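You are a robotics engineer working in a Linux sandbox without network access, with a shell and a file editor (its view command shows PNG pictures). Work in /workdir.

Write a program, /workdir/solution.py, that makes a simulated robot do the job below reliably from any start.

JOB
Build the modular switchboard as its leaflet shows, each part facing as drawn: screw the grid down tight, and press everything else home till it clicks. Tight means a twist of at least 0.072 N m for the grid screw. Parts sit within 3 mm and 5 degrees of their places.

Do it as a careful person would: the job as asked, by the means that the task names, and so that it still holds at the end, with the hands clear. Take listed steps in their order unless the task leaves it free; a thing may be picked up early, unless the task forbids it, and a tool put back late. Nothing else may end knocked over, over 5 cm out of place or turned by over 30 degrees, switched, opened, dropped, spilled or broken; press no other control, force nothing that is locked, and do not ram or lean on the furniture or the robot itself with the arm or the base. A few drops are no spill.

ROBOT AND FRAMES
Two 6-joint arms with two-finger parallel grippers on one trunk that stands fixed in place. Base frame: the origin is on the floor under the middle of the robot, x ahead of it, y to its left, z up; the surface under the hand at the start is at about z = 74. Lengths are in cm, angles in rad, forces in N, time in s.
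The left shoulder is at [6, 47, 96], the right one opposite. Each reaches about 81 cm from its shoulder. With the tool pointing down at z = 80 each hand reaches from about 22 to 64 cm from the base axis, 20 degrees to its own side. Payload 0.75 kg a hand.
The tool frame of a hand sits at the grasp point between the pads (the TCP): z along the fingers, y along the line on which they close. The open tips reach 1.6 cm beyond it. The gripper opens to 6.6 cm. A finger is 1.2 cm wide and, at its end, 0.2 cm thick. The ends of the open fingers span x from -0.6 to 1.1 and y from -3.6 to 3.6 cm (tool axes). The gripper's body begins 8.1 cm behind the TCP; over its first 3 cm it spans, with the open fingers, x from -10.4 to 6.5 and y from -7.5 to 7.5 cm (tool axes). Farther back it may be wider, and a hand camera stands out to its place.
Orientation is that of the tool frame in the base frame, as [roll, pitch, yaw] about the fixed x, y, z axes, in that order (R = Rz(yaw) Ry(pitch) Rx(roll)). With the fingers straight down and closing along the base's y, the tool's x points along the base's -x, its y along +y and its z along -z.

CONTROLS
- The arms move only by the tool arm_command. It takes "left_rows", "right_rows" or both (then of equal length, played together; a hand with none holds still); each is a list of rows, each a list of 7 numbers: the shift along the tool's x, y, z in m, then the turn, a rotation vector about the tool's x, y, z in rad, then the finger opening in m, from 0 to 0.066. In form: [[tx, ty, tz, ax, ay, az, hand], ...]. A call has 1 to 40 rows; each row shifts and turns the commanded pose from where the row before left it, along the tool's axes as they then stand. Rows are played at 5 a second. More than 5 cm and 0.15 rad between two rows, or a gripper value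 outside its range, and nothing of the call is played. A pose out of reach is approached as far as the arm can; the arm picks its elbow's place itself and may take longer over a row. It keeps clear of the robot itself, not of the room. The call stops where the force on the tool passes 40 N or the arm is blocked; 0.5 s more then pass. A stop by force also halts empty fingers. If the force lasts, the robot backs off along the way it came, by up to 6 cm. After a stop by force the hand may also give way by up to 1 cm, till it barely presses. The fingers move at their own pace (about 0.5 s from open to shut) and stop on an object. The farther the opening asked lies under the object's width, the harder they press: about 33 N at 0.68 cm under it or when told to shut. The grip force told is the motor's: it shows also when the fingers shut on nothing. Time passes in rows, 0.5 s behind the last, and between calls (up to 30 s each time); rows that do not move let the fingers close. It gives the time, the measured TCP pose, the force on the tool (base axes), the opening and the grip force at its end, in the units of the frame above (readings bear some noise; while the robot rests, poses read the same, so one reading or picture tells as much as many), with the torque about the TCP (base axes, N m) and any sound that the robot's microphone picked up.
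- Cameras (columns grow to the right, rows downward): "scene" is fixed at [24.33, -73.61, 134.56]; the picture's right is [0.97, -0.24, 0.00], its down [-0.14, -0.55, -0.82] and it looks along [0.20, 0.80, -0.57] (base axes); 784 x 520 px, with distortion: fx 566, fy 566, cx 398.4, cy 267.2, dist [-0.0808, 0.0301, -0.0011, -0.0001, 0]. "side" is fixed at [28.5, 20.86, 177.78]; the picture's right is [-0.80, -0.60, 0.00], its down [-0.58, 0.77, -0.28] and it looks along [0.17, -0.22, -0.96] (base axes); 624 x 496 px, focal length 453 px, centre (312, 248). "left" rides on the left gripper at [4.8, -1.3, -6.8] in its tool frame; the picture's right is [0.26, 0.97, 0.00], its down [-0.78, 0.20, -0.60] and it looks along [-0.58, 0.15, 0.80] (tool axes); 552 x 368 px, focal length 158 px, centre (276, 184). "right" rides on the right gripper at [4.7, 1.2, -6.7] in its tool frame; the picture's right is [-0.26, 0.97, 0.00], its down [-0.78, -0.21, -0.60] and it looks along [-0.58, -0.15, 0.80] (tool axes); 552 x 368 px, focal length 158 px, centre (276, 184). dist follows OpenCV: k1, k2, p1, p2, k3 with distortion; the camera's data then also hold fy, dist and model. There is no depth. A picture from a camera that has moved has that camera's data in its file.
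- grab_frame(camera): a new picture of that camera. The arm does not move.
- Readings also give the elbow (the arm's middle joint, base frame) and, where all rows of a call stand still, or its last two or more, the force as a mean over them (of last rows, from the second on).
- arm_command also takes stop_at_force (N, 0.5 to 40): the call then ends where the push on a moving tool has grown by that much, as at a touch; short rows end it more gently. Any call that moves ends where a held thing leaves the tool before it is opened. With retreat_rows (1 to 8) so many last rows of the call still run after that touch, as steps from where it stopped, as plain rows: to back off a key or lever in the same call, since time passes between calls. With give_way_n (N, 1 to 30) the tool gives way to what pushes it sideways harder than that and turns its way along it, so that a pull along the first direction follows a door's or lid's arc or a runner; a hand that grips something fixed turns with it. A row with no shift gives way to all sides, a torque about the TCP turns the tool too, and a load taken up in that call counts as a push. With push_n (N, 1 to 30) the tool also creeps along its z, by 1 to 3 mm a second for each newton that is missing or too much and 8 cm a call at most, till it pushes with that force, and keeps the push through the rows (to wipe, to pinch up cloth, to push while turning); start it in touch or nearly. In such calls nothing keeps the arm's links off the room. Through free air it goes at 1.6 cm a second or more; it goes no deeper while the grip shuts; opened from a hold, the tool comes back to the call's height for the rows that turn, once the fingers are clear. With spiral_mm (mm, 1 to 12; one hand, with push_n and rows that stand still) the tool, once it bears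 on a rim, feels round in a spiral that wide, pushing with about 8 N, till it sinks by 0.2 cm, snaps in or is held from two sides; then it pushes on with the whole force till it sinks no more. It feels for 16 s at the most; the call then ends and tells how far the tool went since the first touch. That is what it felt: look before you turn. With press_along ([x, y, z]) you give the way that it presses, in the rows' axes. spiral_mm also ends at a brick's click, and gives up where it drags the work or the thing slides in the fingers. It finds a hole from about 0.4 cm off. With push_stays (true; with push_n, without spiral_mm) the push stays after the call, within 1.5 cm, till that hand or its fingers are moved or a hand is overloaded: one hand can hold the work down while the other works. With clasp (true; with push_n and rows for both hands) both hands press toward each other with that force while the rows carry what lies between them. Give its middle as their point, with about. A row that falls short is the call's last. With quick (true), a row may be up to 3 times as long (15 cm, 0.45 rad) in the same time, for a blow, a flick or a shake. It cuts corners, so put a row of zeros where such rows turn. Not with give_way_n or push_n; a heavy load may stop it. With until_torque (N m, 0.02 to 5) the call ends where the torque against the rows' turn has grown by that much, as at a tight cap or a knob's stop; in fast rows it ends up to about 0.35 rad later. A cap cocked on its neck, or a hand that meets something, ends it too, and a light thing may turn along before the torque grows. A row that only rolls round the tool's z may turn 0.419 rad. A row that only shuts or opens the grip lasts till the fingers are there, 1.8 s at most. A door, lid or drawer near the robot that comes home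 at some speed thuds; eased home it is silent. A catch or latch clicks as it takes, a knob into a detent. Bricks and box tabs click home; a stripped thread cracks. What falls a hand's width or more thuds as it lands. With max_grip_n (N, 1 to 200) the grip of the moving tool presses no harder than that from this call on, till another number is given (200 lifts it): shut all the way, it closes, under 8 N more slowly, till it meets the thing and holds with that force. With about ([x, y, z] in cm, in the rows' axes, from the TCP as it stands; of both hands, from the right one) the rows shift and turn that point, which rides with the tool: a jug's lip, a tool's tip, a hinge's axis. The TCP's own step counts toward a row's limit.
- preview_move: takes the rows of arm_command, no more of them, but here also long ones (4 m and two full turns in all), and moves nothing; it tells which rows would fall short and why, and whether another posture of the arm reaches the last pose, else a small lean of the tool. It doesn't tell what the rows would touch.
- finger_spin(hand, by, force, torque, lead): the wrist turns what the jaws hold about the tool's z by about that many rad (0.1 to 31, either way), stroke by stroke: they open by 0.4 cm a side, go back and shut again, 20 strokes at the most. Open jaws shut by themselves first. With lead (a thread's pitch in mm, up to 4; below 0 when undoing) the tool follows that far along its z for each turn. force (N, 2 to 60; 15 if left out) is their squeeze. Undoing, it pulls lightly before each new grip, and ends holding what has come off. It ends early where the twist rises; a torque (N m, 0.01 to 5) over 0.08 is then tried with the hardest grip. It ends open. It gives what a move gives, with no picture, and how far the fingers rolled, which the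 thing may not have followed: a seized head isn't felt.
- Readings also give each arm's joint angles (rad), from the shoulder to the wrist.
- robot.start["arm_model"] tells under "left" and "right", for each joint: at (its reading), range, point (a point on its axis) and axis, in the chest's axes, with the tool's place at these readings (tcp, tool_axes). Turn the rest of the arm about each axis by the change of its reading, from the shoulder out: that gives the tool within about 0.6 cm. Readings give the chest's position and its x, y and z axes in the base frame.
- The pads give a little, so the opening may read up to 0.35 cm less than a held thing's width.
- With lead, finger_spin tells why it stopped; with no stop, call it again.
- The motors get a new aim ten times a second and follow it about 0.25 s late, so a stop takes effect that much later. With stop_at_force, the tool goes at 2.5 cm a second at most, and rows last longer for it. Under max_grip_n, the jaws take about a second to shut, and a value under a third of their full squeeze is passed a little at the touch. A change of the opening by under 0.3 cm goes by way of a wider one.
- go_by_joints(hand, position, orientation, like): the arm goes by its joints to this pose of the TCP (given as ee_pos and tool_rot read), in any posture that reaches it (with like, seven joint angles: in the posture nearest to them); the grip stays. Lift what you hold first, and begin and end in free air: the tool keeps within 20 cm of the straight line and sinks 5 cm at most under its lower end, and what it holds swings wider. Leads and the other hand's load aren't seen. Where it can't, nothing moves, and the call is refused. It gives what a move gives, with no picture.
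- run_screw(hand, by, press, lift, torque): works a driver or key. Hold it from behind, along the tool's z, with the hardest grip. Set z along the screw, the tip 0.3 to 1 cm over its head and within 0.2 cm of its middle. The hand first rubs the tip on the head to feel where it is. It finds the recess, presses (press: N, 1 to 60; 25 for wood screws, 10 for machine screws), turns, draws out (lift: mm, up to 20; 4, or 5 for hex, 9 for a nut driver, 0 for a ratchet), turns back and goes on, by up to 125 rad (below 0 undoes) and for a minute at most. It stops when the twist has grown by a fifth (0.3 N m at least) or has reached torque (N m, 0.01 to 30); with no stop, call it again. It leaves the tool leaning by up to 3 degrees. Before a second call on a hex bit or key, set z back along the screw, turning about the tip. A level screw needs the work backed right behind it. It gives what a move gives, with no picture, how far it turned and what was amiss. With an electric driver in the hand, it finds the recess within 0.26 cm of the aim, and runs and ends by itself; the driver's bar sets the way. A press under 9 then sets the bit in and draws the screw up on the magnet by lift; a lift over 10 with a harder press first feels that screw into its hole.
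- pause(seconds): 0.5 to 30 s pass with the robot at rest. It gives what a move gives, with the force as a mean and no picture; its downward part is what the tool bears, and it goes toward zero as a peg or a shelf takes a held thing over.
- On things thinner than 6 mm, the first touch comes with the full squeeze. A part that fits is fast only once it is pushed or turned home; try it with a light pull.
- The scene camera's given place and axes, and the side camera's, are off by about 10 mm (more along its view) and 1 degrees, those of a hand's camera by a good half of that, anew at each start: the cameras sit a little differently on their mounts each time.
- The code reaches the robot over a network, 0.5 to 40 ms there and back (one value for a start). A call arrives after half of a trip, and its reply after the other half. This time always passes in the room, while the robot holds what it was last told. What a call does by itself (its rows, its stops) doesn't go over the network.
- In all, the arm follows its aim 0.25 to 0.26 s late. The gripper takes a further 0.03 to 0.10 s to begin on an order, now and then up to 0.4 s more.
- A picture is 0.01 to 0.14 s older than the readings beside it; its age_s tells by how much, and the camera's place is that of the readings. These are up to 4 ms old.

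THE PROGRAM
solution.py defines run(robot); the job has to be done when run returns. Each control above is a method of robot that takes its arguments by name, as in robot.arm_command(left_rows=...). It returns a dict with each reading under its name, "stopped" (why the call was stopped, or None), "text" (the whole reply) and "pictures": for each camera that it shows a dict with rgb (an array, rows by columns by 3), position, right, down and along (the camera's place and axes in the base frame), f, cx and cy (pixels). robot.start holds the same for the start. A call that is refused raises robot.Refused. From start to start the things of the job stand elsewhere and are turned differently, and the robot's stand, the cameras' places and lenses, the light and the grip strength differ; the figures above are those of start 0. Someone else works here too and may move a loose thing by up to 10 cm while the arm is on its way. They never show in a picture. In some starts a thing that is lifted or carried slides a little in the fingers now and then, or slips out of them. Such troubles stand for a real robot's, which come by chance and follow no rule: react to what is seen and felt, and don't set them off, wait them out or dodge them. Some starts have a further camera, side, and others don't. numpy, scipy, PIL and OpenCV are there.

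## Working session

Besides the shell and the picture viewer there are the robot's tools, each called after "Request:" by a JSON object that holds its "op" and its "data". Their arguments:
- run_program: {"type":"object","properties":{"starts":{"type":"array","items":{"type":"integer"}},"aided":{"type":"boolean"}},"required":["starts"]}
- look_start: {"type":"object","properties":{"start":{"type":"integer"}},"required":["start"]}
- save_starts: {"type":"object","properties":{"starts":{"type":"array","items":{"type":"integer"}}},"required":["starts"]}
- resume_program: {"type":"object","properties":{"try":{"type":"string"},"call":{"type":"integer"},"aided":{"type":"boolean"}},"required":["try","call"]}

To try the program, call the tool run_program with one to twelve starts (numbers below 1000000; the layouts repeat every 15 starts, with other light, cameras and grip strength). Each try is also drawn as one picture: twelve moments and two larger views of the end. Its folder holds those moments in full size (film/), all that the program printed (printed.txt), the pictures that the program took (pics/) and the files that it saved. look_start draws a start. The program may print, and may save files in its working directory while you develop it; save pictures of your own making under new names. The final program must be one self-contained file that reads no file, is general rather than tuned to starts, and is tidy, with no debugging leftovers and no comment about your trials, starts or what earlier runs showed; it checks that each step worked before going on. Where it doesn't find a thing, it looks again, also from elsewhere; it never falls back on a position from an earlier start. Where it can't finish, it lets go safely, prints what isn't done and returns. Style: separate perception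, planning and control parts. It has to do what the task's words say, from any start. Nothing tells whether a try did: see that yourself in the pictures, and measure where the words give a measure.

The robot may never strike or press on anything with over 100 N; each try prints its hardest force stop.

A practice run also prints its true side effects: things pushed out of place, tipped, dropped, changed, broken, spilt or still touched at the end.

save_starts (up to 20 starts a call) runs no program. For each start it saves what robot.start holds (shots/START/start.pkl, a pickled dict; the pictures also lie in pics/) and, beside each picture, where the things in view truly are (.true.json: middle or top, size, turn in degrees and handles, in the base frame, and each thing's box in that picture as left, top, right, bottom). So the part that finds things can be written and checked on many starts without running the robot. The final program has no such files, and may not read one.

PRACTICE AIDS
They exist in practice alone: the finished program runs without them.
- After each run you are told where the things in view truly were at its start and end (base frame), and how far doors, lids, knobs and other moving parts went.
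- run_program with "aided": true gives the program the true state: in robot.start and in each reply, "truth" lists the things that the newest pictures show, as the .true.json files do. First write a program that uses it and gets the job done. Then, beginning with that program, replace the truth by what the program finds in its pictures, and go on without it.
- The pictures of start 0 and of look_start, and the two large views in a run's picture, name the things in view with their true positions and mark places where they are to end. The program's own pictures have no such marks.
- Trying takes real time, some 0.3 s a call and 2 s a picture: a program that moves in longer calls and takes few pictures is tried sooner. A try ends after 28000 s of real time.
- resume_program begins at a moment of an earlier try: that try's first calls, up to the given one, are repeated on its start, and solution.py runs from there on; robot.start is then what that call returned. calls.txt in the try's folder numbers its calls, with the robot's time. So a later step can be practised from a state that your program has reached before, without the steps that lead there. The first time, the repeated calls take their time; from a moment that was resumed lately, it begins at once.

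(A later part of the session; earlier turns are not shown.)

```bash
cd /workdir && wc -l src/*.py && cat src/f_job.py | head -700
```

```text
   155 src/a_geometry.py
   404 src/b_models.py
   769 src/c_perception.py
   436 src/d_planning.py
   173 src/e_control.py
  1021 src/f_job.py
  2958 total
TIGHT = 2 * 0.072  # in N m: twice the twist that the job asks for, as the arm's own friction blurs the reading
THREAD = 43  # how far a screw may have to turn till its head bears on the grid
SLACK = 0.9  # how far a screw is turned back so that the grid can still be shifted under it
PECKS = [(0, 0, 0), *ring(0.11, 0, range(0, 360, 60)), *ring(0.22, 0, range(0, 360, 40))]  # where to feel for a hole
EMPTY = 0.15  # fingers that shut farther than this hold nothing
SCREW_OPENING = 1.4  # any wider, and a finger would meet the box's wall
WIDE_PINCH = 2.6  # the opening over the wall, which takes in a screw that leans


class Workplace:
    """Knows the things on the bench, and moves the hand cameras to find them."""

    LOW_AREAS = [((MAT_X[0], MAT_Y[0]), (MAT_X[1], MAT_Y[1]), 0), ((TABLE_FRONT, -42), (MAT_X[0], 42), TABLE_Z),
                 ((15, -33), (16.5, -28), HOLDER_FLOOR)]
    RACK_AREAS = [((MAT_X[0], 14), (MAT_X[1], MAT_Y[1]), RACK_TOP)]

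    def __init__(self, robot):
        self.sounds = collections.Counter()
        self.dice = np.random.default_rng(0)  # makes a second try differ from the first
        self.arms = [Arm(robot, side, self.heed) for side in ("left", "right")]
        self.arm = None  # the one that is over the bench
        self.box, self.bench, self.fittings = Thing(BOX), Thing(BENCH), Thing(FITTINGS)
        self.seats = leaflet()
        self.loose, self.built = [], []
        self.bearing = shift()  # the work frame as the arm had to take it when it last had a free view of the box
        self.keep_out = []  # the room that the other arm takes up while both are over the bench
        self.driver_home = None
        self.lost = []  # parts that are gone, in the poses in which they were last known to be

    def heed(self, reply):
        """Takes in the sounds, and the readings of both arms, as the idle one creeps."""
        self.sounds.update((reply.get("heard") or "").replace(",", " ").split())
        for arm in self.arms:
            arm.read(reply)
        if reply.get("heard") or reply.get("stopped") or 'out of reach' in reply['text']: report(self.arm or arm, '  !')  #dbg

    def missing(self):
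        kinds = [seat.kind for seat in self.seats if seat.part is None] + [DRIVER]
        for part in self.loose:
            kinds.remove(part.kind)
        return kinds

    def parts(self, without=None):
        return [part for part in (*self.loose, *self.built) if part is not without]

    def things(self, without=None):
        stand = Thing(STAND, (self.arm or self.arms[0]).calibration.base)
        return [self.box, self.bench, self.fittings, Thing(ROOM), stand, *self.keep_out, *self.parts(without)]

    def scenery(self, without=None):
        """The things that show in a picture of the bench."""
        return [self.box, self.bench, self.fittings, *self.parts(without)]

    def travel(self, goal, avoid=()):
        self.arm.travel(goal, [*self.things(), Thing(CLUTTER), *avoid])

    def use(self, arm):
        """Makes this arm the working one; the other goes out of its way."""
        if self.arm not in (None, arm):
            self.travel(self.arm.rest)
        self.arm = arm
        return arm

    def look(self, learn=False):
        """A picture whose camera is placed by the box and the bench, as far as it shows them."""
        picture, calibration = self.arm.picture(), self.arm.calibration
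        fit = hunt_camera(picture, calibration.doubt(picture.joints), [self.box, self.bench], self.parts())
        say('look', self.arm.side, fit.score, fit.found, fit.sought, dd(difference(fit.pose, picture.camera)))  #dbg
        if fit.found > 40 and fit.share > 0.6:
            picture.camera = fit.pose
            if learn and fit.share > 0.75:
                calibration.learn_view(picture.joints, fit.pose, fit.information)
        return picture

    def calibrate(self, arm):
        """Learns how the camera sits on the hand, where the box stands, and how the joints' readings err."""
        calibration = self.use(arm).calibration = Calibration(arm.linkage, arm.calibration.given_mount)
        outward = np.sign(arm.linkage.shoulder[1])
        for y, pitch in ((38, 0.9), (30, 1.0), (44, 0.8)):
            arm.go(calibration.base @ shift(35, outward * y, 112) @ turn(-pitch * Y) @ FINGERS_DOWN)
            pictures = []
            for opening in (0.8, 3.5, WIDEST):
                arm.grip(opening, 4)
                pictures.append(arm.picture())
            fit = find_mount(pictures)
            say('mount', fit.found, fit.sought, dd(difference(fit.pose, calibration.given_mount)))  #dbg
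            if fit.share > 0.8:
                break
        else:
            raise Failure("the camera does not show its fingers")
        calibration.learn_mount(fit.pose, fit.information)
        for x, y in [(38, 6), (35, -4), (40, 16), (33, 6)] + self.dice.uniform(-1.5, 1.5, (4, 2)):
            arm.go(within_reach(arm, calibration.base @ shift(x, y, 99) @ turn(-outward * 0.3 * X) @ FINGERS_DOWN))
            picture = arm.picture()
            fit = find_box(picture)
            say('box', fit.found, fit.sought)  #dbg
            if fit.found > 120 and fit.share > 0.8:
                break
        else:
            raise Failure("the wall box is not to be seen")
        calibration.learn_view(picture.joints, fit.pose, fit.information)
        pictures = [picture]
        for x, y, distance, step in ((0, 0, 24, 0.7), (0, 0, 22, 0.9), (0, 0, 20, 1.2), (0, 0, 18, 1.5), (0, 0, 17, 2),
                                     (-4, 10, 20, 2), (0, 0, 16, 2), (-5, 18, 20, 2), (0, 0, 16, 2), (0, 0, 16, 2)):
            tools = viewpoints(arm, [x, outward * y, BOX_TOP], distance, [*self.things(), Thing(CLUTTER)])[::3]
            joints = calibration.joints(tools)
            near = length(joints - arm.q) < step
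            if near.any():
                self.travel(tools[near][np.argmax([np.linalg.det(calibration.doubt(q)) for q in joints[near]])])
                pictures.append(self.look(learn=True))
        if calibration.revise(pictures, [self.box, self.bench]) < 0.83:
            raise Failure("the views of the wall box do not agree")
        return pictures[4:]

    def view(self, target, distance, learn=False, sides=(), across=None, avoid=()):
        """Takes a picture of the target, if either arm can: from above, or slanted by one of the given sides.

        Where a line across is given, the picture's long side follows it.
        """
        for arm in sorted(self.arms, key=lambda arm: arm is not self.arm):
            tools = viewpoints(arm, target, distance, [*self.things(), Thing(CLUTTER), *avoid])
            if len(tools):
                cameras = tools @ arm.calibration.mount
                slants = unit(cameras[:, :3, 3] - target) * [1, 1, 0]
                askew = 2 * np.min([length(slants - side) for side in sides], 0) if sides else length(tools[:, :2, 2])
                if across is not None:
                    askew += 2 * length(np.cross(cameras[:, :3, 0], across))
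                self.use(arm)
                self.travel(tools[np.argmin(length(arm.calibration.joints(tools) - arm.q) + 4 * askew)], avoid)
                return [self.look(learn)]
        return []

    def survey(self):
        """Calibrates both arms and finds the parts."""
        for arm in self.arms:
            arm.go(shift(z=4) @ arm.tool)
            arm.go(arm.rest)
        pictures = []
        for arm, ys in zip(self.arms, ((8, 21, 33), (-3, -15, -25, -35))):
            pictures += self.calibrate(arm)
            for row, y in enumerate(ys):
                for x in ((-10, 2, 14) if y < -10 else (-8, 12))[::(-1) ** row]:
                    pictures += self.view([x, y, 2], 19, learn=True)
        mark, driver = recognise(pictures, Part(DRIVER, DRIVER_RESTING), [self.box])
        if mark > LIKELY + 0.1 and DRIVER in self.missing():
            self.adopt(driver)
        self.discover(pictures)
        for x, y in ((13, -10), (12, -34), (2, -19), (-9, -13), (-9, -31), (3, -37), (14, -21), (-12, -2), (11, 27), (-4, 27)):
            if any(kind.plate == (y > 0) for kind in self.missing()):
                pictures += self.view([x, y, 2], 22 if y > 0 else 15)
                self.discover(pictures, np.array([x, y]))

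    def spot(self, pictures, kinds, around):
        """The parts of these kinds that the pictures show on level ground, anywhere or within 14 cm of a point."""
        found = []
        for big in (True, False):
            areas = self.LOW_AREAS[:1] + self.RACK_AREAS if big else self.LOW_AREAS
            if around is not None:
                areas = [(np.maximum(low, around[:2] - 14), np.minimum(high, around[:2] + 14), z) for low, high, z in areas]
            areas = [area for area in areas if np.less(area[0], area[1]).all()]
            wanted = [kind for kind in kinds if (kind.shape.radius > 8) == big]
            found += find_parts(pictures, wanted, areas, self.scenery() + found)
        return found

    def adopt(self, part):
        say('found', part.kind.name, pp(part.pose), getattr(part, 'mark', ''), part.evidence)  #dbg
        self.loose.append(part)
        if part.kind is DRIVER and self.driver_home is None:
            self.driver_home = part.pose

    def discover(self, pictures, around=None):
        """Adds the missing parts that stand plainly on the bench."""
        for part in self.spot(pictures, self.missing(), around):
            self.adopt(part)

    def identify(self, lead):
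        """Looks closely, from three sides, where a part seems to be. Gives it as it lies there, or None."""
        distance, things = 12.5 + 0.4 * length(lead.shape.high - lead.shape.low), self.scenery()
        sides = ring(0.55, 0, self.dice.uniform(0, 120) + np.array([0, 120, 240]))
        pictures = sum((self.view(lead.middle, distance, sides=[side], avoid=[lead]) for side in sides), [])
        marked = [recognise(pictures, lead, things), match_screw(pictures, lead.middle, things) if lead.kind is SCREW
                  else find_fallen(pictures, lead.kind, lead.middle, 2.5, things)]
        say('identify', lead.kind.name, pp(lead.pose), [(round(m, 2), p and pp(p.pose)) for m, p in marked])  #dbg
        keep('id', lead, pictures, self)  #dbg
        mark, part = max(marked, key=lambda entry: entry[0] + 0.05 * (entry is marked[0]))
        return part if mark > SURE + (0.08 if lead.kind is SCREW else -0.05) else None

    def leads(self, pictures, part, around):
        """Poses near a point in which the pictures may show the lost part."""
        things = self.scenery()
        yield from self.spot(pictures, [part.kind], around)
        marked = [recognise(pictures, part, things)] if length(part.middle - around) < 10 else []
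        if part.kind is SCREW:
            marked += [(mark - 0.3, screw) for mark, screw in find_screws(pictures, around, 10, things)[:2]]
        else:
            marked.append(find_fallen(pictures, part.kind, around, 10, things))
        yield from (seen for mark, seen in marked if mark > LIKELY)

    def search(self, part, views=None):
        """Looks over the bench for a lost part, outwards from where it was. Tells whether it is found."""
        pictures, mirages, big = [], [np.full(3, np.inf)], part.shape.radius > 8
        heap = Thing(CLUTTER, shift(z=6)) if big else Thing(Shape(solids=block(BOX_X, BOX_Y, 0, BOX_TOP + 2.5)))
        for (target, distance), side in zip(search_pattern(part.middle)[:views], itertools.cycle(ring(0.5, 0, (0, 120, 240)))):
            if part.kind not in self.missing():
                break
            self.arm.opening = WIDEST
            for picture in self.view(target, distance + 9 * big, sides=[side], avoid=[heap]):
                self.review(picture)
                pictures.append(picture)
            nearest = sorted(pictures, key=lambda picture: length(picture.eye - target))[:5]
            for lead in self.leads(nearest, part, target) if len(pictures) > 2 else ():
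                if length(mirages[-12:] - lead.middle).min() > 0.7:
                    mirages.append(lead.middle)
                    if found := self.identify(lead):
                        self.adopt(found)
                        return True
        return False

    def lose(self, part):
        say('lost', part.kind.name, pp(part.pose))  #dbg
        self.loose.remove(part)
        self.lost.append(part)

    def supply(self, kind):
        """The loose parts of this kind. Whatever has gone astray is searched for first, as it may be in the way."""
        for _ in range(4):
            if self.lost:
                self.search(self.lost.pop(0), views=8)
        self.lost.clear()
        if not any(part.kind is kind for part in self.loose) and not self.search(Part(kind, self.arm.tool)):
            raise Failure(f"the {kind.name} is nowhere to be seen")
        return [part for part in self.loose if part.kind is kind]

    def review(self, picture):
        """Forgets the loose parts that the picture would show plainly if they were still in their places."""
        for part in list(self.loose):
            tops = apply(part.pose, part.shape.corners())
            tops, others = tops[np.argsort(tops[:, 2])[4:]], [self.box, self.fittings, *self.parts(part)]
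            plain = picture.shows(tops) & (length(tops - picture.eye) < 20) & ~picture.blocked(tops, others)
            if plain.all() and part.kind is not SCREW and recognise([picture], part, others)[0] < LIKELY:
                self.lose(part)

    def confirm(self, part, picture):
        """Updates a loose part from a close picture."""
        snap('confirm', self, part)  #dbg
        mark, seen = recognise([picture], part, [self.box, *self.parts(part)])
        say('confirm', part.kind.name, mark, *([dd(difference(seen.pose, part.pose)), seen.evidence] if seen else []))  #dbg
        if mark < LIKELY - 0.14 * (part.kind is SCREW):  # glare may blot out half of a screw's head
            self.lose(part)
            raise Failure(f"the {part.kind.name} is not where it was")
        if part.kind in FACING_SIGNS:
            seen.evidence += part.evidence * np.sign(seen.pose[:3, 0] @ part.pose[:3, 0])
            seen.pose = seen.pose @ turn(np.pi * (seen.evidence < 0) * Z)
        part.pose, part.evidence = seen.pose, abs(seen.evidence)

    def inspect(self, part):
        """Looks at a rocker switch from its sides, which tells best which way it faces."""
        part.inspected, side = True, 0.75 * part.pose[:3, 1]
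        for distance in (14, 12.5, 16):
            for picture in self.view(apply(part.pose, CAP_TOP * Z), distance, sides=(side, -side)):
                self.confirm(part, picture)
            if part.evidence > 8:
                return

    @property
    def grid(self):
        return next((part for part in self.built if part.kind is GRID), None)
< truncated lines 276-431 >
...rm, tool)):
                tool = within_reach(arm, tool, arm.load.pose[:3, 3])
            goal = tool @ arm.load.pose
            room = clearance(hand_points(arm.width, arm.calibration.mount), shift(z=seat.release - rise) @ tool, self.things())
            leans = np.isinf(strain(arm, tool, 0.4)) or tilt_of(goal) * radius > 0.3 + rise - seat.entry
            if leans or room < -0.6 or arm.slide > (0.3 if seat.kind is SCREW else 0.4):
                say('turned', room, arm.slide, pp(tool @ FINGERS_DOWN), pp(goal))  #dbg
                raise Failure(f"the {seat.kind.name} has shifted in the fingers")

            def miss():
                step = difference(arm.tool @ arm.load.pose, goal)
                return max(abs(step[:2]).max() + 0.7 * radius * abs(step[5]), abs(step[2]) / 4, length(step[3:5]) * min(radius, 2))

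            say('align', rise, miss(), dd(difference(arm.tool @ arm.load.pose, goal)), 'box', self.fit.found, self.fit.sought, pp(target), 'hold', self.hold[0].found, self.hold[0].sought, dd(self.hold[1]), arm.slide)  #dbg
            if miss() < tolerance:
                break
            for _ in range(4):
                arm.settle(tool)
                if miss() < 0.8 * tolerance:
                    break
        return target

    def lower(self, target, rise, pace):
        """Lowers the load to this height over the target. Gives the height that it has got to."""
        arm = self.arm
        arm.go(shift(z=rise) @ target @ inverse(arm.load.pose), pace)
        say('lower', rise, dd(difference(arm.tool @ arm.load.pose, target)), arm.force)  #dbg
        return self.height_over(target)

    def height_over(self, target):
        return (self.arm.tool @ self.arm.load.pose)[2, 3] - target[2, 3]

    def enter(self, seat, twist):
        """Gets the load past the rim of its seat, by feel where it comes down on it. Gives the seat's pose."""
        arm = self.arm
        inside = seat.entry - min(0.35, 0.4 * (seat.entry - seat.release))
        for attempt in range(4):
            target = self.align(seat, twist, seat.entry + 0.42, 0.05, 3)
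            if self.lower(target, max(seat.entry - 0.7, seat.release - 0.05), 0.06) > inside and attempt:
                if seat.kind is COVER:
                    return target  # there is no room for the fingers, so it is left to be shuffled in
                arm.push(4, 3, spiral_mm=3)
                say('spiral', dd(difference(arm.tool @ arm.load.pose, target)), arm.force)  #dbg
                target = shift(*difference(arm.tool @ arm.load.pose, target)[:2]) @ target
            if self.height_over(target) < inside:
                return target
            self.lift(0.5)
        raise Failure(f"the {seat.kind.name} does not go into its seat")

    def peck(self, target, rim, hover, spots):
        """Tries a screw's tip at spots round the target. Tells whether it has sunk into a hole with a rim this high."""
        arm = self.arm
        for i, spot in enumerate(spots):
            above = shift(*spot + hover * Z) @ target @ inverse(arm.load.pose)
            if i:
                arm.go(above, 0.1)
                for _ in range(2):
                    arm.settle(above, learn=False)
            height = self.lower(shift(*spot) @ target, rim - 0.55, 0.06)
            if height < rim - 0.24:
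                return True
            rim = min(rim, height + 0.04)  # each peck may push the screw up between the fingers
        return False

    def gauge(self, target, level):
        """Touches the grid beside its hole with the screw, which tells how far from the camera the tip is."""
        arm, beside = self.arm, shift(0.7) @ target
        arm.settle(shift(z=level + 0.42) @ beside @ inverse(arm.load.pose))
        excess = self.lower(beside, level - 0.5, 0.06) - level
        self.lift(0.5)
        ray = arm.load.pose[:3, 3] - arm.calibration.mount[:3, 3]
        arm.load.pose = shift(*-excess * ray / (arm.tool[2, :3] @ ray)) @ arm.load.pose

    def plant(self, seat, goal):
        """Feels a screw through the grid's hole and into the mouth of the box's thread."""
        arm, ledge = self.arm, LEDGE_TOP - SCREW_FOOT
        for attempt, count in enumerate((1, 7, 16, 16)):
            self.travel(within_reach(arm, shift(z=seat.entry + 2.5) @ goal @ inverse(arm.purchase)))
            self.check_hold(arm.picture())
            target = self.align(seat, shift(), seat.entry + 1.0, 0.15, 2)
            if attempt:
                self.gauge(target, seat.entry)
            target = self.align(seat, shift(), seat.entry + 0.42, 0.05, 3)
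            if self.peck(target, seat.entry, seat.entry + 0.35, PECKS[:count]):
                if self.peck(inverse(self.grid_play) @ target, ledge, ledge + 0.2, PECKS[:min(count, 7)]) or attempt > 1:
                    return
            self.lift(1.2)
        raise Failure("the screw does not go into its hole")

    def insert(self, seat, twist):
        """Sets the load into its seat, and presses it home if it can."""
        arm, clicks = self.arm, self.sounds["snap"]
        clear = seat.entry + (2.0 if seat.kind in MODULES else 1.0)
        self.travel(within_reach(arm, shift(z=clear) @ self.place_of(seat) @ twist @ inverse(arm.load.pose)))
        self.align(seat, twist, clear, 0.15, 3)
        target = self.enter(seat, twist)
        if seat.kind in MODULES:
            target = shift(y=-0.08) @ target  # keeps its cap off the neighbour's
        if seat.kind is not COVER:
            self.lower(target, seat.release - 0.05, 0.1)
            for factor in (0.5, 1) if seat.kind is KNOB else (1, 1.8):
                if seat.force and self.sounds["snap"] == clicks and (factor <= 1 or self.height_over(target) > 0.45):
                    arm.push(factor * seat.force, 6)
                    say('push', dd(difference(arm.tool @ arm.load.pose, target)), arm.force)  #dbg

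    def bring(self, seat):
        """Fetches a part for the seat; it changes hands or grasps on the mat where one grasp cannot do it."""
        for _ in range(10):
            parts = self.supply(seat.kind)
            part, carry = plan_carry(self.arms, parts, shift(z=seat.release) @ self.place_of(seat), self.things(), self.loose)
            if np.isinf(carry.cost):
                self.lose(part)
                raise Failure(f"no hand can take the {part.kind.name} where it lies")
            if part.kind is ROCKER and part.evidence < 8 and not part.inspected and tilt_of(part.pose) < 0.5:
                self.inspect(part)
                continue
            say('PLAN', part.kind.name, pp(part.pose), carry.arm.side, carry.cost, carry.final or pp(carry.goal), 'tool', pp(part.pose @ carry.take @ FINGERS_DOWN), pp(carry.goal @ inverse(carry.held) @ FINGERS_DOWN))  #dbg
            if carry.final and part.kind.plate:
                self.use(carry.arm).opening = carry.opening
                self.travel(within_reach(carry.arm, shift(z=1.2) @ carry.goal @ inverse(carry.held)))
                self.sight_box()
                say('bearing', self.fit.found, self.fit.sought, pp(self.bearing @ self.place_of(seat)))  #dbg
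            self.take(part, carry)
            if carry.final:
                twist = turn(yaw_of(inverse(self.place_of(seat)) @ carry.goal) * Z)
                if seat.kind is SCREW:
                    self.plant(seat, carry.goal)
                else:
                    self.insert(seat, twist)
                seat.part = self.let_go(carry.goal if seat.kind is SCREW else self.place_of(seat) @ twist)
                return self.built.append(seat.part)
            self.set_down(carry.goal)
        raise Failure(f"the {seat.kind.name} cannot be brought to its seat")

    def offset_of(self, seat):
        """How far the part is seen to be off its seat. One that is not in it at all counts as loose again."""
        picture, _ = self.sight_box(seat.part)
        part, others = seat.part, [self.box, *self.parts(seat.part)]
        home = shift(z=seat.pose[2, 3] - part.pose[2, 3]) @ part.pose
        if length(self.arm.tool[:2, 3] - home[:2, 3]) > 3:
            self.view(apply(home, part.shape.high * Z), 13)
            picture, _ = self.sight_box(seat.part)
        fits = [locate([picture], Thing(part.shape, shift(z=rise) @ home), spread(0.08, 0.08, 0.3, 0.02, 0.02, 0.02),
                       (5, 3, 2), others) for rise in np.arange(0, seat.entry + 0.2, 0.45)]
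        fit = max(fits, key=lambda fit: fit.share + 0.1 * (fit is fits[0]))
        say('offset', [(f.found, f.sought) for f in fits], dd(difference(fit.pose, home)))  #dbg
        if fit.share < 0.4:
            self.unseat(seat, None)
        if seat.kind is GRID and fit.pose[2, 3] < home[2, 3] + 0.2:
            part.pose = shift(*fit.pose[:2, 3], home[2, 3]) @ turn(yaw_of(fit.pose) * Z)
        return fit.pose, difference(fit.pose, home)

    def unseat(self, seat, pose):
        part, seat.part, seat.turned = seat.part, None, 0
        self.built.remove(part)
        self.loose.append(part)
        if pose is None:
            self.lose(part)
        else:
            part.pose = pose
        raise Failure(f"the {seat.kind.name} does not sit in its place")

    def touch(self, part, rise):
        """Sets both fingertips on the middle of a part that stands this high over its seat. Gives the tool's pose."""
        top = apply(part.pose, part.kind.patches[0][2] * Z) + rise * Z
        arm, arm.opening, tool = plan_press(self.arms, part, top, self.things(part))
        self.use(arm)
        self.travel(within_reach(arm, shift(z=2) @ tool))
        tool = self.sight_box(part)[1] @ tool
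        arm.go(shift(z=0.9) @ tool, 0.2)
        arm.settle(shift(z=0.9) @ tool)
        arm.go(shift(z=0.1) @ tool, 0.1)
        return tool

    def press(self, part, force, rise=0.0):
        self.touch(part, rise)  #final
        tool = self.touch(part, rise)  #dbg
        self.arm.push(force, 10)
        say('press', force, dd(difference(self.arm.tool, tool)), self.arm.force)  #dbg
        self.lift(2.5)

    def shuffle_in(self, seat):
        """Drags a plate that hangs on a rim with the fingertips till it drops in.

        The cover hangs by the end that has to move outwards, the grid by the end that has to move inwards.
        """
        for attempt in range(7):
            pose, offset = self.offset_of(seat)
            if offset[2] + 6 * abs(offset[3:5]).sum() < seat.entry - 0.33:
                return
            if attempt == 6 or length(offset[:2]) + 10 * abs(offset[5]) > 0.8:
                self.unseat(seat, pose)
            way = np.sign(offset[0]) * (-1) ** (attempt + 1) * X
            if length(offset[3:5]) > 1.2 * DEG:
                way = unit(np.cross(Z, offset[3:])) * (1 if seat.kind is COVER else -1)
            tool = shift(z=-0.4) @ self.touch(seat.part, offset[2])
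            self.arm.follow([shift(*step * way) @ tool for step in np.linspace(-0.05, 0.6 + 0.1 * attempt, 14)])
            say('drag', way, dd(difference(self.arm.tool, tool)), self.arm.force)  #dbg
            self.lift(2.5)

    def centre_grid(self):
        """Shifts the grid under its slack screws to the middle of the box; elsewhere the cover would jam the modules."""
        def misfit(offset):
            return (abs(offset[:2]) * [1, 0.8]).max() + 6 * abs(offset[5])

        for tolerance in (0.035, 0.04, 0.045, 0.05, 0.06):
            offset = self.sight_grid()
            if misfit(offset) < tolerance:
                return
            carry = plan_direct(self.arms, GRID, self.grid.pose, [self.grid.pose], self.things(self.grid))
            arm, goal = self.use(carry.arm), self.grid.pose @ carry.take
            arm.opening = carry.opening
            self.travel(within_reach(arm, shift(z=2) @ goal))
            goal = self.sight_box()[1] @ goal
            arm.go(goal, 0.2)
            arm.settle(goal)
            bias, start = self.grid_offset([self.sight_box()[0]]) - offset, arm.tool
            arm.grip(carry.width - 0.4)
            for attempt in range(8):
                rest = self.grid_offset([self.sight_box()[0]]) - bias
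                rest[1] = offset[1] + difference(arm.tool, start)[1]  # the box's ends hardly show from here
                if misfit(rest) < 0.015 + 0.003 * attempt:
                    break
                goal = nudged(goal, difference(arm.tool, goal) * [1, 1, 0, 0, 0, 1] - rest)
                arm.settle(goal, learn=False)
                say('nudge', dd(rest), dd(difference(arm.tool, start)), arm.force)  #dbg
            arm.grip(carry.opening)
            self.back_off()
        self.sight_grid()

    @property
    def all_latched(self):
        """Whether one more catch has been heard to take than to spring open since the last part was made fast."""
        return self.sounds["snap"] > self.sounds["pop"]

    def press_round(self, latest):
        """Presses on all that may have sprung out of its catch, the nearest first, till that has clicked again.

        The knob is left out, as a push on it unlatches the regulator that bears it.
        """
        seats = [seat for seat in self.seats if seat.part and seat.force and seat.kind is not KNOB
                 and (seat.pose[2, 3] > FLOOR or self.grid is None)]
        seats.sort(key=lambda seat: length(seat.pose[:2, 3] - latest.pose[:2, 3]))
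        for factor, seat in [(1, seats[0]), *((1.6, seat) for seat in seats * 2)]:
            if not self.all_latched:
                self.press(seat.part, factor * seat.force)

    def snap_home(self, seat):
        """Presses the part till it clicks, and then whatever was heard to spring out meanwhile."""
        for factor in (1, 1.7, 2.5):
            if self.all_latched or self.sounds["snap"] and seat.kind is KNOB:
                break
            pose, offset = self.offset_of(seat)
            if offset[2] > seat.entry - 0.15 or factor > 1 and offset[2] > 1.0:
                self.unseat(seat, pose)
            self.press(seat.part, factor * seat.force, max(offset[2] - 0.2, 0))
        if self.sounds["pop"]:
            self.press_round(seat)
        pose, offset = self.offset_of(seat)
        if length(offset[:3]) > (0.6 if self.all_latched else 0.2):
            self.unseat(seat, pose)
        self.sounds.clear()

    def pinch(self, seat, grasp, force=200):
        """Shuts the fingers over a screw. Gives the width of what they hold."""
        arm = self.arm
        goal = self.sight_box(seat.part)[1] @ grasp
        arm.settle(shift(z=0.9) @ goal)
        for _ in range(5):
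            arm.settle(goal, learn=False)
            if length(difference(arm.tool, goal)[:3] * [1, 1, 2]) < 0.12:
                break
        self.d = difference(arm.tool, goal)  #dbg
        arm.grip(0, max_grip_n=force)
        return arm.width

    def spin(self, seat, grasp, opening):
        """Turns a screw by one stroke of the wrist, the last ones with a light grip. Tells whether it was met."""
```

```bash
cd /workdir && sed -n 276,432p src/f_job.py
```

```text
        modules = [part for part in parts if part.kind in MODULES]
        if len(modules) == len(MODULES):
            parts = [part for part in parts if part not in modules] + [Thing(FULL_ROWS, self.grid_play)]
        return [self.box, *parts]

    def sight_box(self, without=None):
        """A picture placed by the box and what is built into it, and the work frame as the arm has to take it."""
        picture, load = self.arm.picture(), self.arm.load
        expected, others = picture.camera, [part for part in self.parts() if part is without or part in self.loose]
        snap('box', self, without)  #dbg
        if load and load.kind is not SCREW:  # a screw cannot be told from the hole behind it
            self.check_hold(picture)
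        about_box = lever(picture.eye - BOX_TOP * Z)
        doubt = self.arm.calibration.doubt(picture.joints) + about_box @ spread(0.15, 0.15, 0, 0, 0, 0.01) @ about_box.T
        veiled = load and load.kind.plate
        if veiled:
            picture.camera = inverse(self.bearing) @ expected
            doubt = about_box @ spread(0.12, 0.12, 0.04, 0.001, 0.001, 0.001) @ about_box.T
        fit = place_camera(picture, doubt, self.landmarks(without), others, load)
        self.fit = fit  #dbg
        picture.camera = fit.pose if fit.share > 0.5 else expected
        frame = expected @ inverse(picture.camera)
        self.bearing = self.bearing if veiled else frame
        return picture, frame

    def grid_offset(self, pictures):
        """How these pictures show the grid to be shifted and turned against the box's rim."""
        slots, screws = Thing(Shape(SLOT_EDGES), shift(z=LEDGE_TOP)), self.parts(self.grid)
        for picture in pictures:
            picture.camera = inverse(self.grid_play) @ picture.camera
            about_box = lever(picture.eye - BOX_TOP * Z)
            doubt = about_box @ spread(0.1, 0.1, 0.1, 0.01, 0.01, 0.01) @ about_box.T
            picture.camera = locate_camera([(picture, [slots])], doubt, (4, 3, 2, 2), screws).pose
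        rim = locate(pictures, Thing(RIM), spread(0.1, 0.1, 0.02, 1e-4, 1e-4, 0.01), (4, 3, 2, 2), screws)
        say('grid', dd(difference(inverse(rim.pose), shift())), rim.found, rim.sought, np.diag(rim.information)[:2] ** -0.5)  #dbg
        return difference(inverse(rim.pose), shift()) * [1, 1, 0, 0, 0, 1]

    def sight_grid(self):
        """Finds how the grid lies in the box from two pictures, one across it and one along it. Gives its offset."""
        pictures = [picture for line in (X, Y) for picture in self.view(BOX_TOP * Z, 13, across=line)]
        if not pictures:
            raise Failure("no camera gets over the box")
        offset = self.grid_offset(pictures)
        self.grid.pose = nudged(shift(z=LEDGE_TOP), offset)
        return offset

    def check_hold(self, picture):
        """Updates how the working hand holds its load."""
        load = self.arm.load
        snap('hold', self)  #dbg
        fit, hold = locate_held(picture, load.shape, self.arm.holds)
        self.hold = fit, difference(fit.pose, load.pose)  #dbg
        if self.arm.width < EMPTY or fit.share < 0.45:
            say('hold', self.arm.width, fit.found, fit.sought)  #dbg
            raise Failure(f"the {load.kind.name} does not sit in the fingers")
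        load.pose, self.arm.holds = fit.pose, [hold]


class Builder(Workplace):
    """Takes the parts, puts them into their seats and makes them fast."""

    def place_of(self, seat):
        """The seat's pose; all that the grid bears follows its play."""
        return seat.pose if seat.kind in (GRID, SCREW) else self.grid_play @ seat.pose

    def sight_seat(self, seat):
        """The seat's pose as the working arm has to take it. A screw has to pass the grid's hole first."""
        picture, frame = self.sight_box(seat.part)
        if seat.kind is not SCREW:
            return frame @ self.place_of(seat)
        self.grid.pose = locate([picture], self.grid, spread(0.1, 0.1, *[1e-3] * 3, 0.01), (3, 2), [self.box]).pose
        return frame @ self.grid_play @ seat.pose

    def lift(self, height):
        self.arm.go(within_reach(self.arm, shift(z=height) @ self.arm.tool), 0.25)

    def back_off(self):
        self.arm.go(within_reach(self.arm, backed_off(self.arm.tool, 2.5)), 0.25)

    def take(self, part, carry):
        """Comes down over the part, looking at it on the way, and closes the fingers on it."""
        arm, planned, goal = self.use(carry.arm), part.pose, part.pose @ carry.take
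        arm.opening = min(carry.opening + FINGER_GAP, WIDEST)
        self.travel(within_reach(arm, backed_off(goal, max(2.4, 5 - apply(goal, PAD)[2]))))
        arm.opening = carry.opening
        for rise in (1.6, 0):
            picture = arm.picture()
            self.confirm(part, picture)
            self.review(picture)
            if part.kind.symmetry == ROUND:
                part.pose = part.pose @ turn(yaw_of(inverse(part.pose) @ planned) * Z)
            change = difference(part.pose, planned)
            if self.lost or length(change[:3]) > 1 or length(change[3:]) > 0.3:
                raise Failure(f"the {part.kind.name} or a part beside it lies otherwise than it seemed")
            goal = within_reach(arm, backed_off(part.pose @ carry.take, rise)) if rise else part.pose @ carry.take
            arm.go(goal, 0.2)
            arm.insist(goal)
        say('at', dd(difference(arm.tool, goal)), arm.force)  #dbg
        if length(difference(arm.tool, goal)[:3]) > 0.4:
            self.lose(part)
            raise Failure(f"something keeps the hand from the {part.kind.name}")
        arm.grip(0, 5, max_grip_n=200)
        if not 0.88 * carry.width - 0.35 < arm.width < max(carry.opening - FINGER_GAP, carry.width) + 0.25:
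            say('width', arm.width)  #dbg
            arm.grip(carry.opening)
            self.back_off()
            raise Failure(f"the fingers missed the {part.kind.name}")
        self.loose.remove(part)
        slip = apply(inverse(arm.tool) @ goal, PAD) - PAD
        arm.load, arm.purchase, part.pose = part, carry.held, shift(slip[0], 0, slip[2]) @ carry.held
        self.lift(1.6)
        unturned = difference(inverse(carry.take), carry.held)
        arm.holds = [nudged(part.pose, share * unturned) for share in np.linspace(0, 1, int(length(unturned[3:]) / 0.12) + 1)]
        self.check_hold(arm.picture())
        say('held', self.hold[0].found, self.hold[0].sought, dd(self.hold[1]), 'w', arm.width)  #dbg

    def let_go(self, pose):
        """Opens the fingers round the load, which then has this pose, and draws them off upwards."""
        arm, part = self.arm, self.arm.load
        for gap in (1.1, 0.8, 0.6, 0.45):
            if clearance(hand_points(arm.width + gap, arm.calibration.mount), shift(z=0.3) @ arm.tool, self.things()) > 0.05:
                break
        arm.grip(arm.width + gap, 4)
        arm.load, part.pose = None, pose
        self.back_off()
        return part

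    def set_down(self, place, fall=0.0):
        """Stands the load on the mat, or lets it fall the last little way."""
        arm = self.arm
        self.travel(within_reach(arm, shift(z=fall + 1) @ place @ inverse(arm.load.pose)))
        self.check_hold(arm.picture())
        for rise in (0.3, -0.1):
            goal = within_reach(arm, shift(z=fall + rise) @ place @ inverse(arm.load.pose), PAD)
            arm.go(goal, 0.1)
            arm.settle(goal, learn=rise > 0)
        say('set down', dd(difference(arm.tool @ arm.load.pose, place)), arm.force)  #dbg
        self.loose.append(self.let_go(place))

    def align(self, seat, twist, rise, tolerance, tries):
        """Brings the load over its seat by sight. Gives the seat's pose as the arm has to take it."""
        arm, radius = self.arm, length(seat.kind.shape.high[:2])
        for left in reversed(range(tries)):
            target = self.sight_seat(seat) @ twist
            if seat.kind.symmetry == ROUND:
                arm.load.pose = arm.load.pose @ turn(yaw_of(inverse(arm.tool @ arm.load.pose) @ target) * Z)
            tool = shift(z=rise) @ target @ inverse(arm.load.pose)
            if np.isinf(strain(arm, tool)):
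                tool = within_reach(arm, tool, arm.load.pose[:3, 3])
            goal = tool @ arm.load.pose
            room = clearance(hand_points(arm.width, arm.calibration.mount), shift(z=seat.release - rise) @ tool, self.things())
            leans = np.isinf(strain(arm, tool, 0.4)) or tilt_of(goal) * radius > 0.3 + rise - seat.entry
            if leans or room < -0.6 or arm.slide > (0.3 if seat.kind is SCREW else 0.4):
                say('turned', room, arm.slide, pp(tool @ FINGERS_DOWN), pp(goal))  #dbg
                raise Failure(f"the {seat.kind.name} has shifted in the fingers")

            def miss():
```

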